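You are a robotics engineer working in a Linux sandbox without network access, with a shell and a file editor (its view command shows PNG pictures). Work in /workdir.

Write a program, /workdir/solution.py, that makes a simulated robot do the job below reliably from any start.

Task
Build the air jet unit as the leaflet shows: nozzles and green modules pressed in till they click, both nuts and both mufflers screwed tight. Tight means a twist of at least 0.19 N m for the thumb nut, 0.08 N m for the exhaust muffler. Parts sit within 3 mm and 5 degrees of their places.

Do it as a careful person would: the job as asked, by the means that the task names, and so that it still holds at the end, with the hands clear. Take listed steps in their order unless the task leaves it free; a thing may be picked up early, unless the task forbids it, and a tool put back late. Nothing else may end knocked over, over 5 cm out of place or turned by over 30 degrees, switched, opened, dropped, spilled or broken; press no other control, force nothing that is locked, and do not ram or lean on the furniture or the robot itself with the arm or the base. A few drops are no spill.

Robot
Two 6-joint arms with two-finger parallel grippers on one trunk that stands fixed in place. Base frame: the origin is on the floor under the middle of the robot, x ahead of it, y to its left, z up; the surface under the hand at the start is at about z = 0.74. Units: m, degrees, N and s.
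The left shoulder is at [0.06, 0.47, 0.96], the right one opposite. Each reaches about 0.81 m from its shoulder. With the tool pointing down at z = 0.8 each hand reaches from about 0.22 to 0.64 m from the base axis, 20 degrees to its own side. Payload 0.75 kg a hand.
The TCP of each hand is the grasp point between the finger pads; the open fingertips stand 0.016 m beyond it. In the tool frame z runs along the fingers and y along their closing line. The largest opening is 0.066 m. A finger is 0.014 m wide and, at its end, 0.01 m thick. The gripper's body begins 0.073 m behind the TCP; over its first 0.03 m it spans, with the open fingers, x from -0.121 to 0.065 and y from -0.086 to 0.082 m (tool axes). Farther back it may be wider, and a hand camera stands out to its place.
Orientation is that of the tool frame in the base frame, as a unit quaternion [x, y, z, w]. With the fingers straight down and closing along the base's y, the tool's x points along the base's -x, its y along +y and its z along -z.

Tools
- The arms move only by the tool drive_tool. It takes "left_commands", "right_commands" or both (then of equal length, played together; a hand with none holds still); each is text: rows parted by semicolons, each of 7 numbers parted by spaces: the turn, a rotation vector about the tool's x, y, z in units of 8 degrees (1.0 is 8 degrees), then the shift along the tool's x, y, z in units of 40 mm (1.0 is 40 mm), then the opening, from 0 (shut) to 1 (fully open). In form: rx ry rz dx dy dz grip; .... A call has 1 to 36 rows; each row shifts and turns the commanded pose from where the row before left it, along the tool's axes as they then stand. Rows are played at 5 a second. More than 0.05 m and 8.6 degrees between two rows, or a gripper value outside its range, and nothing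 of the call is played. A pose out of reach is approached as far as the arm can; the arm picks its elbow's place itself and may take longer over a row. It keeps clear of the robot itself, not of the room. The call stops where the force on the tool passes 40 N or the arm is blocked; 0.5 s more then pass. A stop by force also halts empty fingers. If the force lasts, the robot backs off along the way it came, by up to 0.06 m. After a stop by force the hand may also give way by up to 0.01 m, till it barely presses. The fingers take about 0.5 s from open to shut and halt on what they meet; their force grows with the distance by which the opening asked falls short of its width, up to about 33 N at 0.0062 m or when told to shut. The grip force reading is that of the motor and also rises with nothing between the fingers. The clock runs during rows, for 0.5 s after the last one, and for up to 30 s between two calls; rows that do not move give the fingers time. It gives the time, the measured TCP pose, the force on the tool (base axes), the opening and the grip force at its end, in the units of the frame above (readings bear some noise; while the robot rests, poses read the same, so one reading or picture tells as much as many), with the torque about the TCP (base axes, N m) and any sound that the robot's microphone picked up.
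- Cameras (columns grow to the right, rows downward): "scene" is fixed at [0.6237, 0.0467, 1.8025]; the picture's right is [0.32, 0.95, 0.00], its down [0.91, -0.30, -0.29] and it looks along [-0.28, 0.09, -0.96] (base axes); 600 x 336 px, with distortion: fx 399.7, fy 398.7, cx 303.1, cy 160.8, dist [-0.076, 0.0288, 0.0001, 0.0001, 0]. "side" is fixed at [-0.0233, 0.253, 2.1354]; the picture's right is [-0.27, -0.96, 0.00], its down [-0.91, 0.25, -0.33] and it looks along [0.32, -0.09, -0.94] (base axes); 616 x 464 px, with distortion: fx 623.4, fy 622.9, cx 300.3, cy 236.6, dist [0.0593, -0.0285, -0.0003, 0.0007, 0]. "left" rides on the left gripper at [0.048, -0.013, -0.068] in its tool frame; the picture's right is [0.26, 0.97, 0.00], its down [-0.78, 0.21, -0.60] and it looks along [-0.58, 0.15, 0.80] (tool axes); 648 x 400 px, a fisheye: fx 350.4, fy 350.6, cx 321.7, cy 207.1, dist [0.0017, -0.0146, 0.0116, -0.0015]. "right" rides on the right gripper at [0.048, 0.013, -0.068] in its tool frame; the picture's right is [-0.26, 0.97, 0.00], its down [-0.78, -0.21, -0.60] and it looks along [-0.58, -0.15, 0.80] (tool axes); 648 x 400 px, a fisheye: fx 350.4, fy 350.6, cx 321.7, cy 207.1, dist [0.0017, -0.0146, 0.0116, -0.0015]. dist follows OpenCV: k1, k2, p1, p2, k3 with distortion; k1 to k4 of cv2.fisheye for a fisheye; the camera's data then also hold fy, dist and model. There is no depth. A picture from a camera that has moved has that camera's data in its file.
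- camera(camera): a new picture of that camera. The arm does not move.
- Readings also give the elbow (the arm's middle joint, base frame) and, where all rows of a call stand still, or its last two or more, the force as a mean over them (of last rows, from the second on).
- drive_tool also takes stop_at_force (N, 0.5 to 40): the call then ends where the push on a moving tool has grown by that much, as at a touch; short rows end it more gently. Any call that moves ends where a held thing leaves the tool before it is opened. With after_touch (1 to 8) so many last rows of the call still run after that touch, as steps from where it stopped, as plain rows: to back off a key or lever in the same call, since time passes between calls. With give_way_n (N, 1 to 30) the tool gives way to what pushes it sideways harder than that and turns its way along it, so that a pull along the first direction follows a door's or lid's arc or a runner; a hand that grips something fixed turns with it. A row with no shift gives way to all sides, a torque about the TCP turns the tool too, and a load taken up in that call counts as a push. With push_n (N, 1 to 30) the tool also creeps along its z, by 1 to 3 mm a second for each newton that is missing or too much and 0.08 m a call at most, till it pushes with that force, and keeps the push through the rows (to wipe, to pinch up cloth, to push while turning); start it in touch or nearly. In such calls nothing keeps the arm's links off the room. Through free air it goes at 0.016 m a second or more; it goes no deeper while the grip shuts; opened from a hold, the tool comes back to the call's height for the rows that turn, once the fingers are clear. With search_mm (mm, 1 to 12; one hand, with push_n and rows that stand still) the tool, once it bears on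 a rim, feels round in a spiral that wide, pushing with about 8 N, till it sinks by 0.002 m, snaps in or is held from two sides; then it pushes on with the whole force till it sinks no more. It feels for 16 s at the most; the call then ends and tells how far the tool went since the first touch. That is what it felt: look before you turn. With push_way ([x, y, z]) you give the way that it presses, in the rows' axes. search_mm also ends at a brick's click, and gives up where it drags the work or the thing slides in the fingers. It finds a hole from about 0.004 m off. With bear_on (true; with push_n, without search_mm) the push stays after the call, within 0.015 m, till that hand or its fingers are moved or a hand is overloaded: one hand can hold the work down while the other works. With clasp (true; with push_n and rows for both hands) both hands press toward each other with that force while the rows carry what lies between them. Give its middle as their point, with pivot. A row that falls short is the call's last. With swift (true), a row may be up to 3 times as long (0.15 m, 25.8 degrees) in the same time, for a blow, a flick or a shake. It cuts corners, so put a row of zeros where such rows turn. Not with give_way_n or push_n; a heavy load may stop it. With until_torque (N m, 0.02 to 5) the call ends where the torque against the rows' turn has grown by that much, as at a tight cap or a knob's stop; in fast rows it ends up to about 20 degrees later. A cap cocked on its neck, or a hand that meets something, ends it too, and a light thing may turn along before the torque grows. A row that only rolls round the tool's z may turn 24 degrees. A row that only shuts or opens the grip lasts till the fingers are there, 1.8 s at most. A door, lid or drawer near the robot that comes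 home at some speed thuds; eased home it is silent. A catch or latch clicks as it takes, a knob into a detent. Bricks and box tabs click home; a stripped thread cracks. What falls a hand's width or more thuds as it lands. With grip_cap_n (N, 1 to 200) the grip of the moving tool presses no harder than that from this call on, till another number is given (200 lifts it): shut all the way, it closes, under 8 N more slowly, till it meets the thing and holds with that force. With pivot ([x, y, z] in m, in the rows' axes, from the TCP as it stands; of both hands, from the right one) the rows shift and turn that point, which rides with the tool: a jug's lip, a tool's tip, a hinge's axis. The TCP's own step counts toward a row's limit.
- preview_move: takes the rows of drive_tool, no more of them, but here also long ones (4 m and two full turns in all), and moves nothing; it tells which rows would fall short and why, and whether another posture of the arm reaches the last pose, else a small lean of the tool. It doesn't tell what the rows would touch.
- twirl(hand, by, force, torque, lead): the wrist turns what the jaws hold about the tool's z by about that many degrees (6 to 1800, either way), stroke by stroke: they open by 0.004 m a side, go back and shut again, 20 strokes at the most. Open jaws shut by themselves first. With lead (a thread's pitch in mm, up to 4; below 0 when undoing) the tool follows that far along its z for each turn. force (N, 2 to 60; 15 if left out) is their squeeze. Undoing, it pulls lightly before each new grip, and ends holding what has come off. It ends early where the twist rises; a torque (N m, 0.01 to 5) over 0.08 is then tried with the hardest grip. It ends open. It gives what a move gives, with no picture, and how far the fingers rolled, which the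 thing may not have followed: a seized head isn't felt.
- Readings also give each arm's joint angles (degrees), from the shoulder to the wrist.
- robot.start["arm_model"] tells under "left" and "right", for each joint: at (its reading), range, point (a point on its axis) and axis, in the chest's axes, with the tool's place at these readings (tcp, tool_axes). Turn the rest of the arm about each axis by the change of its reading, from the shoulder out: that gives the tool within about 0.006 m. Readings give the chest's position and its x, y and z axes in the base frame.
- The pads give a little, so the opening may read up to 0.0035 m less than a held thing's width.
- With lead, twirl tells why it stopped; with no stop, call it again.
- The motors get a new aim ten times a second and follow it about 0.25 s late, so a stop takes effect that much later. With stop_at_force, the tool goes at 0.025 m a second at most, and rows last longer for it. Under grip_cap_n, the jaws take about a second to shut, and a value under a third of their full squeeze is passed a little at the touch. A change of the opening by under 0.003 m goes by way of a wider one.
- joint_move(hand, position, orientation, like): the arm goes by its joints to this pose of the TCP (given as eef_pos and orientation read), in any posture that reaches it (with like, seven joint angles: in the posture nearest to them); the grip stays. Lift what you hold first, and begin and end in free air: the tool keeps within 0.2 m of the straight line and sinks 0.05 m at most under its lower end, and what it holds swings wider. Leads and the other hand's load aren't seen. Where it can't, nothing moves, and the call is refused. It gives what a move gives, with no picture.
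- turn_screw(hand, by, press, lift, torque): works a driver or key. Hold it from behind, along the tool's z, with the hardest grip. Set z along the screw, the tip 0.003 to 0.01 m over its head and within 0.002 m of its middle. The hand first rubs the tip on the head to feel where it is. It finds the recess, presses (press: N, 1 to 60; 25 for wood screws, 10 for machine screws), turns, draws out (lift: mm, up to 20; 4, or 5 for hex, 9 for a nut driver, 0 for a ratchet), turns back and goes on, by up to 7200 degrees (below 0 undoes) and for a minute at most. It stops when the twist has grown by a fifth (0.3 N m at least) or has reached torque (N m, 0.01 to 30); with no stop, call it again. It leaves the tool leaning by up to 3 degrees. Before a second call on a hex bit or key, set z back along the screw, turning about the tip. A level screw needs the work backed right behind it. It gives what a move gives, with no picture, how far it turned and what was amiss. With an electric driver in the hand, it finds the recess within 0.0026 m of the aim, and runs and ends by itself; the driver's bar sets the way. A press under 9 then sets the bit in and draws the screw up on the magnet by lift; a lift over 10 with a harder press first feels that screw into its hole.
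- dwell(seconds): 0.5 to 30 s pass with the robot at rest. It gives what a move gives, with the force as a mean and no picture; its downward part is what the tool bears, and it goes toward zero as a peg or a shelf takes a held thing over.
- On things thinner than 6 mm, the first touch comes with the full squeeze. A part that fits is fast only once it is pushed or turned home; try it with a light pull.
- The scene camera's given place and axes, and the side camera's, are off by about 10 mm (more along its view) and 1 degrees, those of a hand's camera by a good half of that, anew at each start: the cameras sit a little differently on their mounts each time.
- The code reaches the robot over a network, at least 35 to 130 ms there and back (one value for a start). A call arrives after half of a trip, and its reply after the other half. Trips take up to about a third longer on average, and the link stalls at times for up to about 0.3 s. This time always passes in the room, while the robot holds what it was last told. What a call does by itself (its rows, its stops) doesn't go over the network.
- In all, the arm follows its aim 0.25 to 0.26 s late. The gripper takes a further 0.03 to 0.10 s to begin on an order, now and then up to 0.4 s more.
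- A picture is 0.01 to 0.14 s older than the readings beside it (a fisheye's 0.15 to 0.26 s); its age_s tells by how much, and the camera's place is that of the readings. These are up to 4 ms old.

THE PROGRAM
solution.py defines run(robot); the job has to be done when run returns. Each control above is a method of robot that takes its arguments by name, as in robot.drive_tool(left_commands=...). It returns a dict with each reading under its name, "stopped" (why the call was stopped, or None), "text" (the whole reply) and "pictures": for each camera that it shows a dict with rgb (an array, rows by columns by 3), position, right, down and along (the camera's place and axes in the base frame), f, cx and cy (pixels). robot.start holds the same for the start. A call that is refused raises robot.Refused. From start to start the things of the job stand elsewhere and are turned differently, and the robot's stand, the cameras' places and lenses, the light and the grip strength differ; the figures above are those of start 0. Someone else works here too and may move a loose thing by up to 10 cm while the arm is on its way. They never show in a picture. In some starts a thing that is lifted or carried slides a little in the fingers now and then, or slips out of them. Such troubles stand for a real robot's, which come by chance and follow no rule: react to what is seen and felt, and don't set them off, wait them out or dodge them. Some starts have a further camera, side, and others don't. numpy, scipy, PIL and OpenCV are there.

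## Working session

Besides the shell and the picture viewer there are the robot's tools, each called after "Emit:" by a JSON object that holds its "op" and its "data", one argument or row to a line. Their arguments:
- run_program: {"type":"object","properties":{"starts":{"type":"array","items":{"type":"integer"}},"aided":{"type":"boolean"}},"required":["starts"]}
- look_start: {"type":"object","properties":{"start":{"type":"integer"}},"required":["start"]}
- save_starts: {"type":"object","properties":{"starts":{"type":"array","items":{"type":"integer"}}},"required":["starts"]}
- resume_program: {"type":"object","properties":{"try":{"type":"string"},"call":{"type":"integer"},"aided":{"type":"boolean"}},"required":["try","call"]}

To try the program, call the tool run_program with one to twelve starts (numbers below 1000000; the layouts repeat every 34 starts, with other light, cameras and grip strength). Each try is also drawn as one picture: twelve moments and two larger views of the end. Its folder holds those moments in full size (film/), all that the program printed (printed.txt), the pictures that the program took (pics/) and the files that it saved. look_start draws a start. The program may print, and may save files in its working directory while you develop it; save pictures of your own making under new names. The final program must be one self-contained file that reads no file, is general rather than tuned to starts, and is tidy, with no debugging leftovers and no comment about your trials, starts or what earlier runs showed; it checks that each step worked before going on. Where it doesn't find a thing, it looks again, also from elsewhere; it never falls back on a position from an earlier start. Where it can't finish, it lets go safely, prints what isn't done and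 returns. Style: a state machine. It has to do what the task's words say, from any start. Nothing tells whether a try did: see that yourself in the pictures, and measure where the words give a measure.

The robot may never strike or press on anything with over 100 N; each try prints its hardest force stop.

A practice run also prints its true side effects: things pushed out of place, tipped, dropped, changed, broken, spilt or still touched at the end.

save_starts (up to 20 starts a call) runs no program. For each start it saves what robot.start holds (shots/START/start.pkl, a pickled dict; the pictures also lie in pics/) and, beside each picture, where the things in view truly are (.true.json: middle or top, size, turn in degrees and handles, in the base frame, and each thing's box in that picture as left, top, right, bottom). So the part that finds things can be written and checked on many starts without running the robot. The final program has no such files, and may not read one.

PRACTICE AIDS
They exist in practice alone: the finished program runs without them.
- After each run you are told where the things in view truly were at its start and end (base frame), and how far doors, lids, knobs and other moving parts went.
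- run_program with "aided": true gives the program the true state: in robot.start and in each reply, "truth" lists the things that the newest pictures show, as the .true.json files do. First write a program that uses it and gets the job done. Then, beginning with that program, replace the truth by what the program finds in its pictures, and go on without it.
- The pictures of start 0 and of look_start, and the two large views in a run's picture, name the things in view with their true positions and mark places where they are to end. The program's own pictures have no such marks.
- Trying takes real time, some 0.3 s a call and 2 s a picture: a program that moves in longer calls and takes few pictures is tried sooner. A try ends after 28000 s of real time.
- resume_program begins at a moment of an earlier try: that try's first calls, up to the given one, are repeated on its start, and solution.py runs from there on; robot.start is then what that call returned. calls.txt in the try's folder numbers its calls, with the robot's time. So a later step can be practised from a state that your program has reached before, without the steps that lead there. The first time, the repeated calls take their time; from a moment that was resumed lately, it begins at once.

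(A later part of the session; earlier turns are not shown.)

```bash
cd /workdir && cat src/c_kin.py src/d_hand.py src/e_parts.py src/f_world.py
```

```text
from b_vision import *


# ------------------------------------------------------------- kinematics

SIDES = {"left": 1, "right": -1}
UPPER_ARM = np.array([0.0595, 0.0, 0.3])
FOREARM, WRIST_TO_TCP = 0.3, 0.1997
LONGEST = 0.601
TOOL_DOWN = np.diag([-1.0, 1.0, -1.0])
FLANGE = np.array([[0.0, 0.0, 1.0], [0.0, 1.0, 0.0], [-1.0, 0.0, 0.0]])


def about(axis, angle):
    return spin(np.eye(3)[axis] * angle)


def forward(shoulder, q):
    """The tool's pose for six joint angles, each counted right-handed along the arm."""
    R = about(2, q[0]) @ about(1, q[1])
    elbow = shoulder + R @ UPPER_ARM
    R = R @ about(1, q[2])
    wrist = elbow + R[:, 0] * FOREARM
    R = R @ about(0, q[3]) @ about(1, q[4]) @ about(0, q[5]) @ FLANGE
    return pose(wrist + R[:, 2] * WRIST_TO_TCP, R)


def wrist_of(T):
    return T[..., :3, 3] - T[..., :3, 2] * WRIST_TO_TCP


def span_of(shoulder, T):
    """The wrist's distance from the shoulder."""
    return np.linalg.norm(wrist_of(T) - shoulder, axis=-1)


def inverse(shoulder, T):
    """The elbow-up joint angles for a tool pose, or for an array of them."""
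    x, y, z = np.moveaxis(wrist_of(T) - shoulder, -1, 0)
    span, upper, crank = span_of(shoulder, T), norm(UPPER_ARM), math.atan2(UPPER_ARM[2], UPPER_ARM[0])
    lift = np.arccos(np.clip((upper ** 2 + span ** 2 - FOREARM ** 2) / (2 * upper * span), -1, 1))
    bend = np.arccos(np.clip((span ** 2 - upper ** 2 - FOREARM ** 2) / (2 * upper * FOREARM), -1, 1))
    q0, q1, q2 = np.arctan2(y, x), crank - lift - np.arctan2(z, np.hypot(x, y)), bend - crank
    c, s, level, down = np.cos(q0), np.sin(q0), np.cos(q1 + q2), np.sin(q1 + q2)
    forearm = np.stack([c * level, s * level, -down, -s, c, 0 * c, c * down, s * down, level], -1)
    W = forearm.reshape(*c.shape, 3, 3) @ T[..., :3, :3] @ FLANGE.T
    return np.stack([q0, q1, q2, np.arctan2(W[..., 1, 0], -W[..., 2, 0]), np.arccos(np.clip(W[..., 0, 0], -1, 1)),
                     np.arctan2(W[..., 0, 1], W[..., 0, 2])], -1)


def within_reach(shoulder, T):
    """The pose, drawn toward the shoulder as far as it has to be."""
    out = wrist_of(T) - shoulder
    spare = math.sqrt(max(LONGEST ** 2 - out[2] ** 2, 0.01)) - norm(out[:2])
    return shifted(T, unit(out * [1, 1, 0]) * min(spare, 0))


def lean_and_roll(shoulder, T):
    """A tool's attitude in the arm's plane: its lean from straight down, and its roll."""
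    out = T[:3, 3] - shoulder
    R = about(2, -math.atan2(out[1], out[0])) @ T[:3, :3] @ TOOL_DOWN
    lean = unit(np.cross(UP, R[:, 2])) * lean_of(R)
    return np.r_[lean[:2], yaw_of(spin(-lean) @ R)]


def glide(shoulder, a, b, share):
    """A pose on the straight way from a to b that turns the wrist clear of its end stop."""
    at = a[:3, 3] + (b[:3, 3] - a[:3, 3]) * share
    x, y, roll = lean_and_roll(shoulder, a) * (1 - share) + lean_and_roll(shoulder, b) * share
    out = at - shoulder
    return pose(at, about(2, math.atan2(out[1], out[0])) @ spin([x, y, 0]) @ about(2, roll) @ TOOL_DOWN)


def row(step, grip):
    return " ".join("%.5f" % v for v in [*step[3:] / (8 * DEG), *step[:3] / 0.04, grip])
from c_kin import *


# ---------------------------------------------------------------- the hand

FULL_OPENING = 0.066
TIP_X, TIP_Z = 4.0, 16.0


def finger_slice(z, width, side, grow=0.0):
    """A finger's cross-section at a height z (mm) in the tool's frame."""
    back = TIP_Z - z
    x, half = TIP_X - 0.091 * back, 5.0 + 0.268 * back + grow
    inner = width / MM / 2 + 0.098 * back - grow
    outer = inner + 1.65 + 0.348 * back + 2 * grow
    rim = half + 0.018 * back
    return np.array([[x + half, inner, z], [x - half, inner, z], [x - rim, outer, z], [x + rim, outer, z]]) * [MM, side * MM, MM]


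def finger_tips(width):
    """The fingers' ends, whose outline tells where the camera sits."""
    tips = [Solid(finger_slice(TIP_Z, width, side), finger_slice(-20, width, side), "finger") for side in (-1, 1)]
    for tip in tips:
        real = tip.faces.max(1) < 5
        tip.points, tip.ways, tip.faces = tip.points[real], tip.ways[real], tip.faces[real]
    return tips


def finger_shades(width):
    """The fingers and their roots, a little oversize: what they may hide from the camera."""
    shades = []
    for side in (-1, 1):
        shades.append(Solid(finger_slice(TIP_Z + 0.5, width, side, 0.3), finger_slice(-60, width, side, 1.0), None))
        shades.append(box(-2, side * (width / MM / 2 + 28), -70, -27, 40, 36, None))
    return shades


def nominal_mount(side):
    along, right = unit(np.array([-0.5767, 0.153 * side, 0.8025])), np.array([0.256 * side, 0.9667, 0])
    right = unit(right - along * (right @ along))
    return pose((0.0477, -0.0126 * side, -0.0681), np.c_[right, np.cross(along, right), along])


def find_mount(mount, shots):
    """The camera's pose on the hand, from pictures of the fingers at several openings."""
    spread, pivot = spread_of(5, 0.3), pose(mount[:3, 3])
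    prior = np.linalg.inv(spread)
    views = [(picture, mount, [Body(finger_tips(width), np.eye(4))], (), pivot) for picture, width in shots]
    guesses = [match(*view, spread, start=[0, 0, z, 0, 0, 0]) for view in views[:3] for z in (-0.008, 0, 0.008)]
    step = max(guesses, key=lambda fit: fit.score * fit.count).step
    for reach in (14, 9, 6, 4, 3, 2.5, 2.5):
        offset, strength, slope = (np.concatenate(part) for part in
                                   zip(*(Outline(*view, step).edges(step, reach) for view in views)))
        weight = np.clip((strength - 0.12) / 0.4, 0, 1) / (1 + (offset / (0.5 * reach)) ** 2) ** 2
        step = step + np.linalg.solve(prior + slope.T @ (slope * weight[:, None]), slope.T @ (weight * offset) - prior @ step)
    return inv(pivot @ nudge(step) @ inv(pivot)) @ mount, float(np.mean((np.abs(offset) < 1) & (strength > 0.2)))
from d_hand import *


# -------------------------------------------------------------- the parts

TABLE = 0.74
PITCHES = (-63, -21, 21, 63)

# A part's frame lies in the middle of its foot; lengths are in millimetres, angles in degrees.
#   turns: after this turn it looks the same (0 if it is round)
#   tips:  how high on it the fingertips reach
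#   holds: where it can be gripped: x, y, the tool's turn, the width there, a price
#   rim:   how far above its seat it first meets the manifold
#   entry: how far above its seat it is safely in the mouth
#   twist: the torque that counts as tight (N m)
Kind = namedtuple("Kind", "name solids turns tips holds rim entry fastening twist", defaults=[None] * 6)

NOZZLE = Kind("nozzle", [rod(0, 0, 0, 10, 8, "orange"), rod(0, 0, 10, 26, 14, "orange"),
                         rod(0, 0, 26, 39, 14, "orange", top=6.2), dot(0, 0, 39, 2.6, "dark")],
              0, 14, [(0, 0, 0, 14, 0)], 10, 0, "click")
VALVE = Kind("valve", [box(0, 12, 0, 23.2, 23.9, 36, "blue"), box(0, -18, 0, 31.5, 23.4, 24, "dark"),
                       dot(0, -18.3, 33, 6.2, "red")],
             360, 8, [(0, 8, 90, 24, 0), (0, 8, -90, 24, 0), (0, 0, 0, 60, 1.5), (0, 0, 180, 60, 1.5)], 6, 1, "rest")
BAR = Kind("bar", [box(0, 0, 0, 10, 236, 18, "red"), dot(-105, 0, 10, 7.3, "dark"), dot(105, 0, 10, 7.3, "dark")],
           180, 4, [(x, 0, 0, 18, (x / 40) ** 2) for x in (0, -42, 42)], 22, 6, "rest")
NUT = Kind("nut", [rod(0, 0, 0, 6, 14, "brass"), rod(0, 0, 6, 16, 25.4, "brass"), dot(0, 0, 16, 7.2, "dark")],
           0, 5, [(0, 0, 0, 26, 0)], 12, 6.4, "thread", 0.19)
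MODULE = Kind("module", [box(0, 0, 0, 8, 12, 20, None, traced=False), box(0, 0, 8, 35.3, 19.1, 27.2, "green"),
                         dot(0, 0, 36, 3.6, "brass")],
              180, 17, [(0, 0, 90, 20, 0), (0, 0, 0, 28, 0)], 8, 0, "click")
MUFFLER = Kind("muffler", [rod(0, 0, 0, 7, 9.6, None, traced=False), rod(0, 0, 7, 11.6, 17.8, "dark"),
                           rod(0, 0, 11.6, 37, 17, "white")],
               0, 17, [(0, 0, 0, 17, 0)], 7, 3.3, "thread", 0.08)

MANIFOLD = Kind("manifold", [
    box(0, 0, 0, 22, 270, 150, "grey", traced=False), box(0, -53, 22, 30.1, 163.8, 33.9, "dark"),
    *(rod(x, 62, 22, 31.2, 14.5, "brass") for x in PITCHES), *(rod(x, 62, 31.2, 32.8, 13.7, "dark") for x in PITCHES),
    *(rod(x, -45, 22, 29.3, 17.6, "brass") for x in (-116, 116)), *(dot(x, -45, 29.3, 10, "dark") for x in (-116, 116)),
    *(rod(x, 18, 22, 67, 6, None, traced=False) for x in (-105, 105))], 360)
TRAY = Kind("tray", [box(-5, 0, 0, 14, 150, 180, "grey", traced=False)], 360)


def spot(x, y, z, yaw=0):
    return flat(x * MM, y * MM, z * MM, yaw * DEG)


# Where the parts stand in the tray, and where they are to end on the manifold, in the leaflet's order.
TRAY_SEATS = [*((NOZZLE, spot(0, y, 4)) for y in (-69, -23, 23, 69)),
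              *((MODULE, spot(-55, y, 6, 90)) for y in (-69, -23, 23, 69)),
              *((MUFFLER, spot(50, y, 7)) for y in (-46, 46))]
UNIT_SEATS = [*((NOZZLE, spot(x, 62, 23)) for x in PITCHES), *((VALVE, spot(x, 6, 21.5)) for x in PITCHES),
              (BAR, spot(0, 18, 45)), *((NUT, spot(x, 18, 55)) for x in (-105, 105)),
              *((MODULE, spot(x, -53, 22)) for x in PITCHES), *((MUFFLER, spot(x, -45, 22.3)) for x in (-116, 116))]
# Flat corners of the manifold where a small part can stand while it changes hands.
UNIT_LEDGES = [spot(x, y, 22) for x in (-118, -100, 100, 118) for y in (56, -15)]
from e_parts import *


# ------------------------------------------------------ what is known of the bench

class Setback(Exception):
    """A step did not go as planned."""


class Belief:
    """A Kalman filter over the arms' joint errors and the places of the things."""

    def __init__(self):
        self.mean, self.spread = np.zeros(0), np.zeros((0, 0))

    def add(self, sigma):
        index = np.arange(len(sigma)) + len(self.mean)
        self.mean, self.spread = np.pad(self.mean, (0, len(sigma))), np.pad(self.spread, (0, len(sigma)))
        self.loosen(index, sigma)
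        return index

    def loosen(self, index, sigma):
        self.spread[index, index] += np.square(sigma)

    def doubt(self, index, sigma, keep=0.0):
        """Forgets all but a share of the certainty about some states."""
        self.spread[index] *= keep
        self.spread[:, index] *= keep
        self.loosen(index, np.multiply(sigma, math.sqrt(1 - keep ** 2)))

    def fade(self, index, sigma, keep):
        self.mean[index] *= keep
        self.doubt(index, sigma, keep)

    def forecast(self, measure, index, noise):
        """For a step that is a function of the states at index: its covariance, and the filter's gain."""
        slope = np.zeros((6, len(self.mean)))
        for k in index:
            changed = self.mean.copy()
            changed[k] += 1e-5
            slope[:, k] = measure(changed) * 1e5
        spread = slope @ self.spread @ slope.T + noise
        return spread, self.spread @ slope.T @ np.linalg.inv(spread)

    def learn(self, spread, gain, fit):
        self.mean = self.mean + gain @ fit.step
        self.spread = self.spread - gain @ (spread - fit.spread) @ gain.T
        self.spread = (self.spread + self.spread.T) / 2


class Part:
    """One of the pieces to be fitted, with its pose on the thing that it belongs to."""

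    def __init__(self, kind, at=np.eye(4)):
        self.kind, self.at, self.seated = kind, at, False


class Thing:
    """What rests on the table in one piece: the manifold or the tray with their parts, or a single part."""

    def __init__(self, belief, kind, parts=None):
        self.belief, self.kind, self.index = belief, kind, belief.add(np.zeros(3))
        self.single = parts is None
        self.solids, self.parts = ([], [Part(kind)]) if self.single else (kind.solids, parts)

    def put(self, at, shift, turn):
        """Takes it to be at that pose, give or take so many mm and degrees."""
        self.belief.mean[self.index] = at[0, 3], at[1, 3], yaw_of(at)
        self.belief.doubt(self.index, [shift * MM, shift * MM, turn * DEG])

    def loosen(self, shift, turn):
        self.belief.loosen(self.index, [shift * MM, shift * MM, turn * DEG])

    def at(self, mean=None):
        x, y, yaw = (self.belief.mean if mean is None else mean)[self.index]
        return flat(x, y, TABLE, yaw)

    def bodies(self, at=None, but=None):
        at = self.at() if at is None else at
        return [Body(self.solids, at)] + [Body(part.kind.solids, at @ part.at) for part in self.parts if part is not but]


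def corners_of(bodies):
    return np.vstack([apply(at, solid.corners) for solids, at in bodies for solid in solids])
```

```bash
cd /workdir && cat src/g_arm.py src/h_sight.py src/i_find.py
```

```text
from f_world import *


# ---------------------------------------------------------------- an arm

JOINT_ERROR = np.array([2.0, 1.5, 1.5, 2.5, 3.0, 3.0]) * DEG
WANDER = np.full(6, 0.12 * DEG)
STILL = np.zeros(6)


def lag(joints, way):
    """How far each joint's command must lead it, against weight and friction, to move it that way."""
    out = (about(1, joints[1]) @ (UPPER_ARM + about(1, joints[2])[:, 0] * FOREARM))[0] - 0.45
    sag = np.array([0.0, -1.03 - 2.74 * out, -0.5, 0.0, -0.05, 0.0])
    friction = np.array([0.27, 0.70 + 1.32 * out, 0.47, 0.19, 0.15, 0.3])
    return (sag + friction * way) * DEG


class Arm:
    """One arm, driven by true poses: it allows for the joints' errors and for their friction."""

    def __init__(self, robot, belief, name):
        self.robot, self.belief, self.name, self.side = robot, belief, name, SIDES[name]
        start = robot.start
        self.shoulder = np.array(start["chest position"]) + np.array([0.06, 0.47 * self.side, 0]) @ start["chest axes"]
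        self.errors, self.wander = belief.add(JOINT_ERROR), belief.add(WANDER)
        self.joints, self.load, self.grip = None, None, 1.0
        self.note(start)
        self.forget_aim()
        self.mount = nominal_mount(self.side)
        self.given_mount = inv(self.read) @ Picture(start["pictures"][name]).given

    def note(self, reply):
        """Takes in the readings of a reply."""
        self.reply = reply
        self.read = pose(reply[self.name + "_eef_pos"], Rotation.from_quat(reply[self.name + "_orientation"]).as_matrix())
        self.width = reply[self.name + "_width"]
        self.twist = -float(np.array(reply[self.name + "_wrist_torque"]) @ self.read[:3, 2])
        self.force = np.array(reply[self.name + "_contact_force"])  # DEV
        joints = inverse(self.shoulder, self.read)
        if self.joints is not None:
            self.belief.fade(self.wander, WANDER, math.exp(-0.05 - norm(joints - self.joints) / (15 * DEG)))
        self.joints = joints
        return reply

    def offsets(self, mean=None):
        mean = self.belief.mean if mean is None else mean
        return mean[self.errors] + mean[self.wander]

    def tool(self, mean=None):
        """Where the tool truly is."""
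        return forward(self.shoulder, self.joints + self.offsets(mean))

    def camera(self, mean=None):
        return self.tool(mean) @ self.mount

    def shoot(self):
        picture = Picture(self.robot.camera(camera=self.name)["pictures"][self.name])
        self.joints = inverse(self.shoulder, picture.given @ inv(self.given_mount))
        shot(self, picture)  # DEV
        return picture

    def drive(self, steps, **options):
        """Plays steps of the commanded pose at the present opening; False if they were cut short."""
        for k in range(0, len(steps), 36):
            rows = ";".join(row(step, self.grip) for step in steps[k:k + 36])
            reply = self.note(self.robot.drive_tool(**{self.name + "_commands": rows}, **options))
            for step in steps[k:k + 36]:
                self.aim = self.aim @ nudge(step)
            cut = bool(reply["stopped"]) or "out of reach" in reply["text"]
            if cut or "push_n" in options:
                log("   STOP", self.name, self.force, extra(reply))  # DEV
                self.forget_aim()
            if self.load and self.width < 4 * MM:
                raise Setback("the %s has left the fingers" % self.load.kind.name)
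            if cut:
                return False
        return True

    def forget_aim(self):
        """After a stop the robot holds the pose that it has got to."""
        self.aim, self.unsure = forward(self.shoulder, self.joints + lag(self.joints, 0)), 1.0

    def play(self, course, ways, rest=0, free=True, **options):
        """Drives the joints along a course of angles, each led by what it needs to move its way."""
        aim, steps = self.aim, []
        for joints, way in zip(course, ways):
            end = forward(self.shoulder, joints + lag(joints, way))
            step = step_of(inv(aim) @ end)
            if norm(step[:3]) > 0.049 or norm(step[3:]) > 8.5 * DEG:
                steps.append(step / 2)
                step = step_of(inv(aim @ nudge(step / 2)) @ end)
            aim = end
            steps.append(step)
        if not self.drive(steps + [STILL] * rest, **options):
            return False
        if free:
            short = (course[-1] - self.joints) * (np.abs(ways[-1]) == 1)
            gain = 0.45 + 0.45 * self.unsure
            self.aim = forward(self.shoulder, inverse(self.shoulder, self.aim) - gain * short)
            self.unsure *= 0.5
        return True

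    def go(self, *targets, stride=0.035, **options):
        """Moves the tool in straight lines through true poses."""
        offsets, start, course = self.offsets(), self.tool(), [self.joints]
        for target in targets:
            turn = np.abs(inverse(self.shoulder, target) - inverse(self.shoulder, start))
            count = max(1, math.ceil(norm((target - start)[:3, 3]) / stride),
                        math.ceil(max(norm(spin_vector(inv(start) @ target)), abs(turn[5]) - abs(turn[0])) / (7.5 * DEG)))
            poses = [glide(self.shoulder, start, target, (k + 1) / count) for k in range(count)]
            course += [inverse(self.shoulder, within_reach(self.shoulder, T)) - offsets for T in poses]
            start = target
        ways, way = [], np.zeros(6)
        for move in np.diff(course, axis=0):
            way = np.where(np.abs(move) > 0.05 * DEG, np.sign(move), way)
            ways.append(way)
        return self.play(course, ways[:1] + ways, **options)

    def move(self, *targets, **options):
        """Goes through free air."""
        if not self.go(*targets, **options):
            raise Setback("the %s hand was stopped on its way" % self.name)

    def miss(self, target, point=(0, 0, 0)):
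        """How far a point of the tool, and the tool's attitude, are from a target, in the base frame."""
        tool = self.tool()
        return np.r_[apply(target, point) - apply(tool, point), spin_vector(target @ inv(tool))]

    def settle(self, target, point=(0, 0, 0), within=(0.6, 1.2, 0.7), tries=10):
        """Creeps to a true pose till it misses by less than so many mm sideways, mm upward and degrees of roll.

        The stiff big joints go first; the last millimetres are left to the wrist.
        """
        target = within_reach(self.shoulder, target)
        for k in range(tries + 1):
            miss = self.miss(target, point)
            short = inverse(self.shoulder, target) - self.offsets() - self.joints
            wrist_miss = wrist_of(target) - wrist_of(self.tool())
            coarse = norm(wrist_miss[:2]) > 3 * MM or abs(miss[2]) > within[1] * MM
            if not coarse and norm(miss[:2]) < within[0] * MM and abs(miss[5]) < within[2] * DEG:
                log("   settled", k, miss[:3] / MM, miss[3:] / DEG)  # DEV
                return True
            if k == tries:
                log("   unsettled", miss[:3] / MM, miss[3:] / DEG)  # DEV
                return False
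            if coarse:
                way = np.where(np.abs(short) > 0.08 * DEG, np.sign(short), 0)
            else:
                tool, joints = self.tool(), self.joints + self.offsets()
                turned = [forward(self.shoulder, joints + np.eye(6)[j] * 1e-5) for j in (3, 4, 5)]
                slope = np.array([[*(apply(T, point) - apply(tool, point))[:2], spin_vector(T @ inv(tool))[2]] for T in turned])
                short = np.r_[0, 0, 0, np.linalg.solve(slope.T * 1e5, miss[[0, 1, 5]])]
                way = np.r_[0, 0.6, 0, np.where(np.abs(short[3:]) > 0.05 * DEG, np.sign(short[3:]), 0)]
            if not self.play([self.joints + short], [way]):
                return False

    def set_opening(self, width):
        """The opening, in mm, that the next rows ask for."""
        self.grip = float(np.clip(width * MM / FULL_OPENING, 0, 1))

    def open_to(self, width):
        self.load = None
        self.set_opening(width)
        self.drive([STILL] * 2)

    def shut_on(self, width, **options):
        """Shuts the fingers; True if they hold something of that width."""
        self.set_opening(0)
        self.drive([STILL], **options)
        log("   shut", self.width / MM, self.reply[self.name + "_finger_force"], self.force)  # DEV
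        return width - 4.5 < self.width / MM < width + 2.5

    def load_at(self):
        return self.tool() @ self.load.at

    def shades(self):
        """The bodies on this hand that hide others from its camera."""
        fingers = Body(finger_shades(self.width), self.tool())
        return [fingers, Body(self.load.kind.solids, self.load_at())] if self.load else [fingers]
from g_arm import *


# ------------------------------------------------------------------ seeing

Load = namedtuple("Load", "kind at")
IN_HAND = spread_of((1.5, 0.4, 1.5), (1, 2, 1))
SLIDES = [np.r_[x * MM, 0, z * MM, 0, turn * DEG, 0] for x, z, turn in
          ((0, 0, 0), (0, 4, 0), (4, 0, 0), (-4, 0, 0), (0, -4, 0), (0, 8, 0), (0, 0, 10), (0, 0, -10))]


def good(fit, least=0.55):
    return fit.score >= least and fit.count >= 15


def merit(fit):
    return fit.score ** 2 * math.sqrt(fit.count)


def fit_thing(arm, picture, thing, others):
    """Lays a thing on a hand camera's picture: the fit, and what the filter needs to learn from it."""
    camera, at = arm.camera(), thing.at()
    pivot = pose(at[:3, 3] + UP * 0.02)

    def measure(mean):
        return step_of(inv(pivot) @ camera @ inv(arm.camera(mean)) @ thing.at(mean) @ inv(at) @ pivot)

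    spread, gain = arm.belief.forecast(measure, [*arm.errors, *arm.wander, *thing.index], spread_of(0.2, 0.15))
    fit = match(picture, camera, thing.bodies(), [*arm.shades(), *others], pivot, spread)
    log("   obs", thing.kind.name, fit.score, fit.count, fit.step[:3] / MM, fit.step[3:] / DEG)  # DEV
    return spread, gain, fit


def observe(arm, picture, thing, others=()):
    """Learns from a picture of a thing; False if it doesn't show the thing there."""
    spread, gain, fit = fit_thing(arm, picture, thing, others)
    if good(fit):
        arm.belief.learn(spread, gain, fit)
    return good(fit)


def observe_part(arm, picture, kind, at, others, spread):
    """The pose in which a picture shows a part that should be about there, or None."""
    fit = match(picture, arm.camera(), [Body(kind.solids, at)], [*arm.shades(), *others], at, spread)
    log("   part", kind.name, fit.score, fit.count, fit.step[:3] / MM, fit.step[3:] / DEG)  # DEV
    return at @ nudge(fit.step) if good(fit, 0.5) else None


def observe_load(arm, picture, others):
    """Corrects the held part's place in the fingers, also where it has slid; False if it isn't made out."""
    kind, at = arm.load
    tool, fits = arm.tool(), []
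    for slide in SLIDES:
        start = nudge(slide) @ at
        fit = match(picture, tool @ arm.mount, [Body(kind.solids, tool @ start)],
                    [Body(finger_shades(arm.width), tool), *others], tool, IN_HAND)
        log("   load", kind.name, fit.score, fit.count, fit.step[:3] / MM, fit.step[3:] / DEG, "" if not fits else "slid")  # DEV
        fits.append((merit(fit) * (0.85 if fits else 1), fit, nudge(fit.step) @ start))
        if good(fits[0][1], 0.7):
            break
    _, fit, at = max(fits, key=lambda entry: entry[0])
    if good(fit):
        arm.load = Load(kind, at)
    return good(fit)
from h_sight import *


# ------------------------------------------------------- finding things afresh

CELL = 2 * MM
BENCH_LOW, BENCH_HIGH = np.array([0.10, -0.50]), np.array([0.90, 0.85])
BENCH_SHAPE = tuple(np.rint((BENCH_HIGH - BENCH_LOW) / CELL).astype(int))
HUES = dict(red=(0, 11), orange=(21, 10), brass=(39, 11), green=(138, 25), blue=(-139, 25))


def bench_points(z):
    """The middles of the bench map's cells at that height."""
    cells = np.moveaxis(np.indices(BENCH_SHAPE), 0, -1)
    return np.dstack([BENCH_LOW + cells * CELL, np.full(BENCH_SHAPE, z)])


def cell_of(points):
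    """Flat indices into a bench map."""
    i, j = (np.clip(((points[..., k] - BENCH_LOW[k]) / CELL + 0.5).astype(np.int32), 0, BENCH_SHAPE[k] - 1) for k in (0, 1))
    return i * BENCH_SHAPE[1] + j


def disc(radius):
    size = 2 * round(radius / CELL) + 1
    return cv2.getStructuringElement(cv2.MORPH_ELLIPSE, (size, size))


def ramp(value, low, high):
    return np.clip((value - low) / (high - low), 0, 1)


class TopView:
    """A picture laid flat on a level plane, with how much each cell looks like each paint."""

    def __init__(self, picture, camera, z, shades=()):
        points = bench_points(z)
        local = apply(inv(camera), points)
        pixels = picture.project(local)
        self.seen = picture.inside(pixels, 1) & (camera[2, 3] - z > 0.5 * np.linalg.norm(local, axis=-1)) & (local[..., 2] > 0)
        if shades:
            self.seen[self.seen] = np.isinf(first_hits(shades, camera[:3, 3], unit(points[self.seen] - camera[:3, 3]))[0])
        self.rgb = picture.sample(pixels)
        red, green, blue = np.moveaxis(self.rgb, -1, 0)
        a, b = red - (green + blue) / 2, (green - blue) * 0.866
        self.level = self.rgb.max(-1)
        self.hue, self.colourful = np.arctan2(b, a) / DEG, ramp(np.hypot(a, b) / (self.level + 0.05), 0.17, 0.32)

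    def looks(self, paint):
        if paint in HUES:
            hue, width = HUES[paint]
            return self.colourful * np.exp(-(wrap(self.hue - hue, 360) / width) ** 4)
        around = cv2.medianBlur(np.clip(self.level * 200, 1, 255).astype(np.uint8), 45) / 200
        ratio = self.level / around
        return (ramp(ratio, 0.85, 0.6) if paint == "dark" else ramp(ratio, 1.02, 1.15)) * (1 - self.colourful)


def probes_of(bodies):
    """For each paint that shows from above: points just inside its patches, and points around them."""
    corners = np.vstack([apply(at, solid.corners) for solids, at in bodies for solid in solids])
    low, high = corners.min(0) - 0.014, corners.max(0) + 0.014
    grid = np.stack(np.meshgrid(*(np.arange(low[k], high[k], MM) for k in (0, 1)), [0.0]), -1)[:, :, 0]
    eye = UP * 50
    depth, paints = first_hits(bodies, eye, unit(grid.reshape(-1, 3) - eye))
    probes, heights = {}, []
    for paint in [*HUES, "dark", "white"]:
        patch = (paints == PAINT_INDEX[paint]).reshape(grid.shape[:2]).astype(np.uint8)
        inside, outside = (cv2.distanceTransform(mask, cv2.DIST_L2, 3) for mask in (patch, 1 - patch))
        inner, outer = (inside > 2.5) & (inside < 7), (outside > 7) & (outside < 11)
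        if inner.sum() > 30:
            chance = np.random.default_rng(0)
            probes[paint] = (math.sqrt(inner.sum()), chance.permutation(grid[inner])[:48], chance.permutation(grid[outer])[:48])
            heights.append(eye[2] - depth[inner.ravel()])
    return probes, float(np.concatenate(heights).mean())


def sightings(picture, camera, shades, thing, least=0.45):
    """The poses on the table in which a picture may show a thing, the likeliest first."""
    (probes, z), turns = probes_of(thing.bodies(flat(z=TABLE))), thing.kind.turns
    view = TopView(picture, camera, z - 3 * MM, shades)
    seen = view.seen.ravel()
    looks = {paint: (view.looks(paint) * view.seen).ravel() for paint in probes}
    key = max(probes, key=lambda paint: probes[paint][0] * (1 if paint in HUES else 0.7))
    seeds = np.zeros(BENCH_SHAPE, bool)
    seeds[::2, ::2] = looks[key].reshape(BENCH_SHAPE)[::2, ::2] > 0.6
    seeds = bench_points(0)[seeds]
    inner = probes[key][1]
    anchor = inner[np.linalg.norm(inner - inner.mean(0), axis=1).argmin()]
    size = np.linalg.norm(inner - anchor, axis=1).max()
    found = []
    for yaw in np.arange(0, max(turns, 1), 5 if size > 0.05 else 15) * DEG:
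        turn = flat(yaw=yaw)
        at = seeds - apply(turn, anchor)
        at = at[looks[key][cell_of(at[:, None] + apply(turn, inner[:10]))].mean(1) > 0.35]
        score, shown = 0, 0
        for paint, (weight, *rings) in probes.items():
            cells = [cell_of(at[:, None] + apply(turn, ring)) for ring in rings]
            inside, outside = (looks[paint][c].sum(1) / np.maximum(seen[c].sum(1), 8) for c in cells)
            share = seen[cells[0]].mean(1) * weight / sum(p[0] for p in probes.values())
            score, shown = score + share * (inside - outside), shown + share
        score = score / np.sqrt(np.maximum(shown, 0.1))
        found += [(score[k], *at[k, :2], yaw) for k in np.flatnonzero(score > least)]
    best = []
    for score, x, y, yaw in sorted(found, reverse=True):
        if all(math.hypot(x - u, y - v) > max(size, 0.02) or abs(wrap(yaw - w, max(turns, 1) * DEG)) > 100 * DEG
               for u, v, w in best):
            best.append((x, y, yaw))
            log("   sighted", thing.kind.name, score, x, y, yaw / DEG)  # DEV
    return [flat(x, y, TABLE, yaw) for x, y, yaw in best]


def convex_patch(points):
    """The corners, for OpenCV's fill with shift=4, of the patch that these points span on a bench map."""
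    return cv2.convexHull(((points[:, :2] - BENCH_LOW)[:, ::-1] / CELL * 16).astype(np.int32))


def bare_table(view, known):
    """A map of the table: where the things have stood, and on from there as far as it looks plain."""
    level = cv2.GaussianBlur(np.log(view.rgb.mean(-1) + 0.02), (0, 0), 1.2)
    rough = cv2.morphologyEx(level, cv2.MORPH_GRADIENT, disc(0.004))
    plain = (view.seen & (rough < 0.07) & (view.colourful < 0.3) & (view.level > 0.33)).astype(np.uint8)
    sure = np.zeros(BENCH_SHAPE, np.uint8)
    if len(known):
        cv2.fillConvexPoly(sure, convex_patch(known), 1, shift=4)
    plain = cv2.morphologyEx(plain | sure, cv2.MORPH_OPEN, disc(0.012)) | sure
    regions = cv2.connectedComponents(plain, connectivity=4)[1]
    main = np.bincount(regions[(sure if sure.any() else plain) > 0]).argmax()
    return cv2.morphologyEx((regions == main).astype(np.uint8), cv2.MORPH_CLOSE, disc(0.04))


def airspace_over(table):
    """How far inside the free air each cell lies: over the bare table, or between it and the robot."""
    free = np.maximum.accumulate(table[::-1], axis=0)[::-1] & (bench_points(0)[..., 0] < 0.36) | table
    return (cv2.distanceTransform(free, cv2.DIST_L2, 5) - cv2.distanceTransform(1 - free, cv2.DIST_L2, 5)) * CELL
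```

```bash
cd /workdir && cat src/j_plan.py src/k_bench.py
```

```text
from i_find import *


# --------------------------------------------------------------- planning

TILTS = (0, 6, 12, 18, 24, 30, 36, 42)
PICK_PLAY, DROP_PLAY = 14, 6
MARGINS = ((0, np.inf), (2, 8.0), (4, 1.0), (8, 0.3), (14, 0.1))
HOP = 1.0

Grasp = namedtuple("Grasp", "at across price")


def grasp_at(kind, hold, tilt):
    """The tool's pose in a part's frame, leaning about the closing line so as to reach farther."""
    x, y, yaw, across, price = hold
    lowest = 8 * math.cos(tilt) + 7 * abs(math.sin(tilt))
    at = spot(x, y, kind.tips + lowest, yaw) @ pose(turn=TOOL_DOWN @ about(1, -tilt)) @ spot(0, 0, -8)
    return Grasp(at, across, price)


def grasps_of(kind):
    return [grasp_at(kind, hold, tilt * DEG) for hold in kind.holds for tilt in TILTS]


def twins_of(kind):
    """The turns after which a part fits as before."""
    return np.array([spot(0, 0, 0, yaw) for yaw in range(0, 360, kind.turns or 15)])


def tilt_of(tool):
    return math.pi - lean_of(tool)


def lattice(x, y, z, step):
    x, y = (np.linspace(*ends, math.ceil((ends[1] - ends[0]) / step) + 1) for ends in (x, y))
    return np.stack(np.meshgrid(x, y, [z]), -1).reshape(-1, 3)


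BODY_FACE = np.vstack([lattice((-45, 45), (-86, 86), -70, 18), lattice((-121, -60), (-40, 40), -70, 18),
                       lattice((55, 68), (-30, 30), -62, 15)]) * MM
BODY_RIM = np.array([(x, side * y, z) for x, y in ((-121, 40), (-45, 86), (45, 86), (68, 30))
                     for side in (-1, 1) for z in (-73, -103)]) * MM


def hand_points(opening):
    """Points on the fingers' skin and on the gripper's underside, for an opening in mm."""
    points = []
    for back in (0, 8, 16, 24, 34, 46, 60):
        half, thick = max(7, 5 + 0.29 * back), max(10, 2 + 0.45 * back)
        ring = lattice((-half, half), (opening / 2, opening / 2 + thick), TIP_Z - back, 14)
        points += [ring, ring * [1, -1, 1]]
    return np.vstack([np.vstack(points) * MM, BODY_FACE])


def spread_out(poses, points):
    """Each of the points in each of the poses."""
    poses = poses.astype(np.float32)
    return (poses[:, :3, :3] @ points.T.astype(np.float32) + poses[:, :3, 3:]).transpose(0, 2, 1)


class Room:
    """What stands in the hands' way: the known things as a map of heights, and the edge of the bare bench."""

    def __init__(self, bodies, airspace):
        self.airspace = airspace.ravel()
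        top = np.full(BENCH_SHAPE, TABLE, np.float32)
        for corners in sorted((apply(at, s.corners) for solids, at in bodies for s in solids), key=lambda c: c[:, 2].max()):
            cv2.fillConvexPoly(top, convex_patch(corners), float(corners[:, 2].max() + MM), shift=4)
        self.tops = [(cv2.dilate(top, disc(margin * MM)).ravel(), price) for margin, price in MARGINS]
        self.ceiling = top.max()

    def crowding(self, poses, points):
        """The price of bringing these points so near the known things, for each pose."""
        spread = spread_out(poses, points)
        which, low = np.nonzero(spread[..., 2] < self.ceiling)
        spread = spread[which, low]
        cells, price = cell_of(spread), np.zeros(len(poses))
        for top, dearness in self.tops:
            price[np.unique(which[top[cells] > spread[:, 2]])] += dearness
        return price

    def overhang(self, poses, points=BODY_RIM):
        """How far the gripper stands out beyond the bare bench; the leaflet behind it leans away."""
        rim = spread_out(poses, points)
        rim[..., 0] -= 0.25 * (rim[..., 2] - TABLE)
        return -self.airspace[cell_of(rim)].min(1)

    def price(self, arm, poses, opening):
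        """How awkward each of these tool poses is for an arm; inf where it can't be taken."""
        span = span_of(arm.shoulder, poses)
        price = np.full(len(poses), np.inf)
        near = np.flatnonzero(span < 0.597)
        q = np.abs(inverse(arm.shoulder, poses[near]) - arm.offsets()) / DEG
        able = (q[:, 2] < 84) & (q[:, 3] < 70) & (q[:, 4] > 14) & (q[:, 4] < 120) & (q[:, 5] < np.minimum(166, 172 - q[:, 3]))
        near, q = near[able], q[able]
        rim = spread_out(poses[near], BODY_RIM)
        price[near] = (0.5 * ramp(span[near], 0.58, 0.597) ** 2 + 0.1 * (q[:, 5] / 180) ** 2 + 0.3 * ramp(q[:, 4], 30, 14)
                       + self.crowding(poses[near], hand_points(opening))
                       + (np.maximum(self.overhang(poses[near]) + 0.02, 0) / 0.03) ** 2
                       + 3 * ramp(rim[..., 0].min(1), 0.22, 0.17))
        return price


class Route:
    """The cheapest way for a part into its seat: directly, or set down and taken anew on the way."""

    def __init__(self, arms, room, kind, seat, stands):
        self.arms, self.room, self.kind, self.seat = arms, room, kind, seat
        self.grasps, self.twins = grasps_of(kind), twins_of(kind)
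        yaws = np.array([spot(0, 0, 0, yaw) for yaw in range(0, kind.turns or 1, 15)])
        stands = (stands[:, None] @ yaws).reshape(-1, 4, 4)
        self.stands = stands[room.crowding(stands, self.footprint()) < 0.35]
        self.direct = {arm: np.array([self.seating(arm, grasp).min() for grasp in self.grasps]) for arm in arms}
        self.onward, self.from_stand = self.direct, None

    def footprint(self):
        corners = np.vstack([solid.corners for solid in self.kind.solids]) / MM
        return lattice(*zip(corners.min(0)[:2] - 2, corners.max(0)[:2] + 2), 2.5, 8) * MM

    def prices(self, arm, places, grasp, play):
        """The price of a grasp on a part at each of these places, for each of its twins."""
        poses = (places[:, None] @ (self.twins @ grasp.at)).reshape(-1, 4, 4)
        price = self.room.price(arm, poses, min(grasp.across + play, FULL_OPENING / MM)).reshape(len(places), -1)
        return price + grasp.price + 0.25 * (tilt_of(grasp.at) / (30 * DEG)) ** 2

    def seating(self, arm, grasp):
        """Seating wants an upright hand, and rather the one that knows the manifold."""
        return (self.prices(arm, (self.seat @ spot(0, 0, self.kind.entry))[None], grasp, DROP_PLAY)[0] + 2 * grasp.price
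                + (tilt_of(grasp.at) / (18 * DEG)) ** 2 + (0.7 if arm is not self.arms[0] else 0))

    def allow_stands(self):
        """Works out what it costs to go on from each stand, and so with each grasp."""
        at_stand = {arm: np.array([self.prices(arm, self.stands, grasp, PICK_PLAY).min(1) for grasp in self.grasps])
                    for arm in self.arms}
        for _ in range(2):
            self.from_stand = HOP + np.min([(at_stand[arm] + self.onward[arm][:, None]).min(0) for arm in self.arms], axis=0)
            self.onward = {arm: np.minimum(self.direct[arm], (at_stand[arm] + self.from_stand).min(1)) for arm in self.arms}

    def pick(self, place):
        """The best way to take the part from a place: price, arm, grasp, and the twin turn that it is taken by."""
        taking = {arm: np.array([self.prices(arm, place[None], grasp, PICK_PLAY)[0] for grasp in self.grasps])
                  for arm in self.arms}

        def best():
            totals = [(taking[arm] + self.onward[arm][:, None], arm) for arm in self.arms]
            total, arm = min(totals, key=lambda pair: pair[0].min())
            k, twin = np.unravel_index(total.argmin(), total.shape)
            return total.min(), arm, self.grasps[k], self.twins[twin]

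        if best()[0] > HOP and self.from_stand is None and len(self.stands):
            self.allow_stands()
        return best()

    def drop(self, arm, grasp):
        """Where to bring the part with the grasp that it is held by: price, place, and whether that is its seat."""
        price = self.seating(arm, grasp)
        choice = (price.min(), self.seat @ self.twins[price.argmin()], True)
        if choice[0] > HOP and len(self.stands):
            if self.from_stand is None:
                self.allow_stands()
            price = self.prices(arm, self.stands, grasp, DROP_PLAY) + self.from_stand[:, None]
            k, twin = np.unravel_index(price.argmin(), price.shape)
            if price.min() < choice[0]:
                choice = (price.min(), self.stands[k] @ self.twins[twin], False)
        return choice


Strokes = namedtuple("Strokes", "arm grasp first last")


def arcs(arm, room, seat, grasp):
    """The stretches of clockwise turn about a seat, in degrees, through which an arm can keep a grasp."""
    turns = np.arange(0, 720, 5)
    poses = np.array([seat @ spot(0, 0, 0, -turn) @ grasp.at for turn in turns])
    able = np.r_[False, room.price(arm, poses, grasp.across + 10) < 6, False]
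    ends = np.flatnonzero(np.diff(able)).reshape(-1, 2)
    return [(turns[first], turns[last - 1]) for first, last in ends]


def plan_strokes(arms, room, kind, seat):
    """The way of working a threaded part with the longest strokes; an upright hand need only roll."""
    plans = [((last - first) * (0.9 if arm is not arms[0] else 1) / (1 + (tilt > 0) + tilt / 20), Strokes(arm, grasp, first, last))
             for tilt, grasp in zip(TILTS, grasps_of(kind)) for arm in arms for first, last in arcs(arm, room, seat, grasp)
             if last - first >= 30]
    if not plans:
        raise Setback("no hand can turn the " + kind.name)
    return max(plans, key=lambda plan: plan[0])[1]
from j_plan import *


# ------------------------------------------------- moving about and looking

TRANSIT = TABLE + 0.125
SWEEP = [np.array([x, y, TABLE]) for x in (0.36, 0.6) for y in (-0.25, 0.0, 0.25, 0.5)]
# Views that tell an arm's errors: the tool's height (m), roll and pitch (degrees), and the opening (mm).
CALIBRATION = ((0.19, 0, 0, 66), (0.14, 60, 0, 46), (0.14, -60, 0, 26), (0.16, 0, -20, 10), (0.13, 120, 0, 66))


def raised(T, by):
    return shifted(T, UP * by * MM)


class Bench:
    """The things on the table, and the ways of moving among them and of finding them."""

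    def __init__(self, robot):
        self.robot, self.belief = robot, Belief()
        self.arms = [Arm(robot, self.belief, name) for name in SIDES]
        self.parked, self.things, self.avoided = set(), [], []
        self.known = np.zeros((0, 3))
        self.overview, self.overview_fresh, self.overview_error = None, False, np.eye(4)
        self.table = np.ones(BENCH_SHAPE, np.uint8)
        self.airspace = np.ones(BENCH_SHAPE)

    def bodies(self, but=None):
        """All that is known to stand on the table, but for one thing or one part."""
        return [body for thing in self.things if thing is not but for body in thing.bodies(but=but)]

    def room(self, but=None):
        return Room(self.bodies(but) + self.avoided, self.airspace)

    def nearest_arm(self, point):
        return min(self.arms, key=lambda arm: norm((point - arm.shoulder)[:2]))

    def way(self, arm, target):
        """Poses that lead over everything on the table to a target, and keep the hand from what stands around it."""
        start, room = arm.tool(), Room([], self.airspace)
        if norm((target - start)[:2, 3]) < 0.012 and norm(spin_vector(inv(start) @ target)) < 6 * DEG:
            return [target]
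        high = [within_reach(arm.shoulder, shifted(T, UP * max(TRANSIT - T[2, 3], 0))) for T in (start, target)]
        points = np.vstack([BODY_RIM, corners_of([Body(arm.load.kind.solids, arm.load.at)])]) if arm.load else BODY_RIM
        out = room.overhang(np.array([glide(arm.shoulder, *high, k / 12) for k in range(13)]), points)
        detour = []
        if out.max() > max(out[0], out[-1], -0.015) + 0.005:
            inward = [np.array([0.36, 0.2 * arm.side, T[2, 3]]) - T[:3, 3] for T in high]
            detour = [shifted(T, unit(way) * min(norm(way), 0.14)) for T, way in zip(high, inward)]
            log("   detour", out)  # DEV
        return [high[0], high[0], *detour, high[1], high[1], target]

    def park(self, arm):
        """Folds an arm away over the robot's own stand."""
        if arm not in self.parked:
            facing = about(2, -75 * DEG * arm.side)
            arm.move(*self.way(arm, pose(arm.shoulder + facing @ [0.19, 0, 0.02], facing @ TOOL_DOWN)))
            self.parked.add(arm)

    def travel(self, arm, target):
        """Brings a hand to rest at a pose; the other arm makes room first."""
        for other in self.arms:
            if other is not arm:
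                self.park(other)
        self.parked.discard(arm)
        arm.move(*self.way(arm, target), rest=2)

    def view(self, arm, point, height, roll=0, pitch=0):
        """Takes a picture of a point, from as near above it as the hand can safely get."""
        out = point - arm.shoulder
        turn = about(2, math.atan2(out[1], out[0]) + roll * DEG) @ TOOL_DOWN @ about(1, pitch * DEG)
        ideal = pose(point * [1, 1, 0] + turn[:, 0] * [0.035, 0.035, 0] + UP * (TABLE + height), turn)
        shifts = lattice((-0.3, 0.3), (-0.3, 0.3), 0, 0.02)
        poses = np.array([shifted(ideal, shift) for shift in shifts])
        price = Room([], self.airspace).price(arm, poses, 66) + (np.linalg.norm(shifts, axis=1) / 0.06) ** 2
        self.travel(arm, poses[price.argmin()])
        return arm.shoot()

    def look_down(self):
        """Takes the overhead picture, with both arms out of its way."""
        for arm in self.arms:
            self.park(arm)
        self.arms[0].drive([STILL])
        self.overview, self.overview_fresh = Picture(self.robot.camera(camera="scene")["pictures"]["scene"]), True
        self.chart()

    def overview_camera(self):
        return self.overview_error @ self.overview.given

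    def register_overview(self):
        """Corrects the overhead camera's pose by the things that the hands have placed."""
        pivot = pose(corners_of(self.bodies()).mean(0))
        fit = match(self.overview, self.overview.given, self.bodies(), (), pivot, spread_of((18, 18, 12), (0.5, 0.5, 1)))
        log("   overview", fit.score, fit.count, fit.step[:3] / MM, fit.step[3:] / DEG)  # DEV
        if good(fit, 0.4):
            self.overview_error = inv(pivot @ nudge(fit.step) @ inv(pivot))
        self.known = corners_of(self.bodies())
        self.chart()

    def chart(self):
        self.table = bare_table(TopView(self.overview, self.overview_camera(), TABLE), self.known)
        self.airspace = airspace_over(self.table)

    def stands(self):
        """Places on the bare table where a part might be set down."""
        inner = cv2.erode(self.table, disc(0.016))[::10, ::10] > 0
        return [pose(point) for point in bench_points(TABLE)[::10, ::10][inner] if point[0] < 0.62]

    def taken(self, at):
        """Whether a known thing stands at that place."""
        point = at[:3, 3] + UP * 7 * MM
        return any(solid.distance(apply(inv(T), point[None]))[0] < 4 * MM for solids, T in self.bodies() for solid in solids)

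    def confirm(self, thing, guess):
        """Looks closely at where a thing may be; if it is there or near, it is known from then on."""
        arm = self.nearest_arm(guess[:3, 3])
        if not arm.load:
            arm.set_opening(66)
        picture = self.view(arm, guess[:3, 3], 0.15 if thing.single else 0.2)
        near = [at for at in sightings(picture, arm.camera(), arm.shades(), thing, 0.35) if norm((at - guess)[:3, 3]) < 0.16]
        fits = []
        for at in [at for at in [guess, *near] if not self.taken(at)][:5]:
            thing.put(at, 8, 6)
            fits.append((at, fit_thing(arm, picture, thing, self.bodies())[2]))
        for at, _ in sorted((pair for pair in fits if good(pair[1])), key=lambda pair: -merit(pair[1])):
            thing.put(at, 8, 6)
            if observe(arm, picture, thing, self.bodies()) and not self.taken(thing.at()):
                self.things.append(thing)
                self.known = np.vstack([self.known, corners_of(thing.bodies())])
                self.chart()
                log("found", thing.kind.name, thing.at()[:2, 3] / MM, yaw_of(thing.at()) / DEG)  # DEV
                return True
        return False

    def views(self):
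        """Pictures to search in, each with its camera and what shades it: from overhead, then from the hands."""
        if self.overview_fresh:
            yield self.overview, self.overview_camera(), ()
        self.look_down()
        yield self.overview, self.overview_camera(), ()
        for point in SWEEP:
            arm = self.nearest_arm(point)
            yield self.view(arm, point, 0.22), arm.camera(), arm.shades()

    def find(self, thing, last=None):
        """Searches for a thing, first around where it last was, till a hand's camera has seen it closely."""
        if thing in self.things:
            self.things.remove(thing)
        if last is not None and self.confirm(thing, last):
            return True
        for view in self.views():
            guesses = [at for at in sightings(*view, thing) if not self.taken(at)]
            if any(self.confirm(thing, guess) for guess in guesses[:3]):
                return True
        return False

    def calibrate(self):
        """Works out each arm's joint errors and its camera's place, from pictures of the known things."""
        shots = []
        for arm in self.arms:
            near, far = sorted(self.things, key=lambda thing: norm((thing.at()[:3, 3] - arm.shoulder)[:2]))
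            for thing, (height, roll, pitch, opening) in [*((near, view) for view in CALIBRATION), (far, CALIBRATION[0])]:
                arm.set_opening(opening)
                shots.append((arm, thing, self.view(arm, thing.at()[:3, 3], height, roll, pitch), arm.joints, arm.width))
            arm.mount, score = find_mount(nominal_mount(arm.side), [(shot[2], shot[4]) for shot in shots if shot[0] is arm])
            log("mount", arm.name, score, step_of(inv(nominal_mount(arm.side)) @ arm.mount) / np.repeat([MM, DEG], 3))  # DEV
        now = [(arm, arm.joints, arm.width) for arm in self.arms]
        for _ in range(2):
            for arm in self.arms:
                self.belief.doubt(arm.errors, JOINT_ERROR)
            for thing in self.things:
                thing.put(thing.at(), 20, 3)
            missed = 0
            for arm, thing, picture, arm.joints, arm.width in shots:
                self.belief.fade(arm.wander, WANDER, 0)
                missed += not observe(arm, picture, thing, self.bodies(but=thing))
            log("offsets", *[arm.offsets() / DEG for arm in self.arms], *[t.at()[:2, 3] / MM for t in self.things])  # DEV
        for arm, arm.joints, arm.width in now:
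            self.belief.fade(arm.wander, WANDER, 0)
        return missed <= 1

    def look(self, arm, thing):
        """A picture from where the hand is, to learn from a thing in it; None if that is no longer there."""
        picture = arm.shoot()
        for shift, turn in ((0.3, 0.1), (6, 3)):
            thing.loosen(shift, turn * (3 if thing.single else 1))
            if observe(arm, picture, thing, self.bodies(but=thing)):
                return picture
        return None
```

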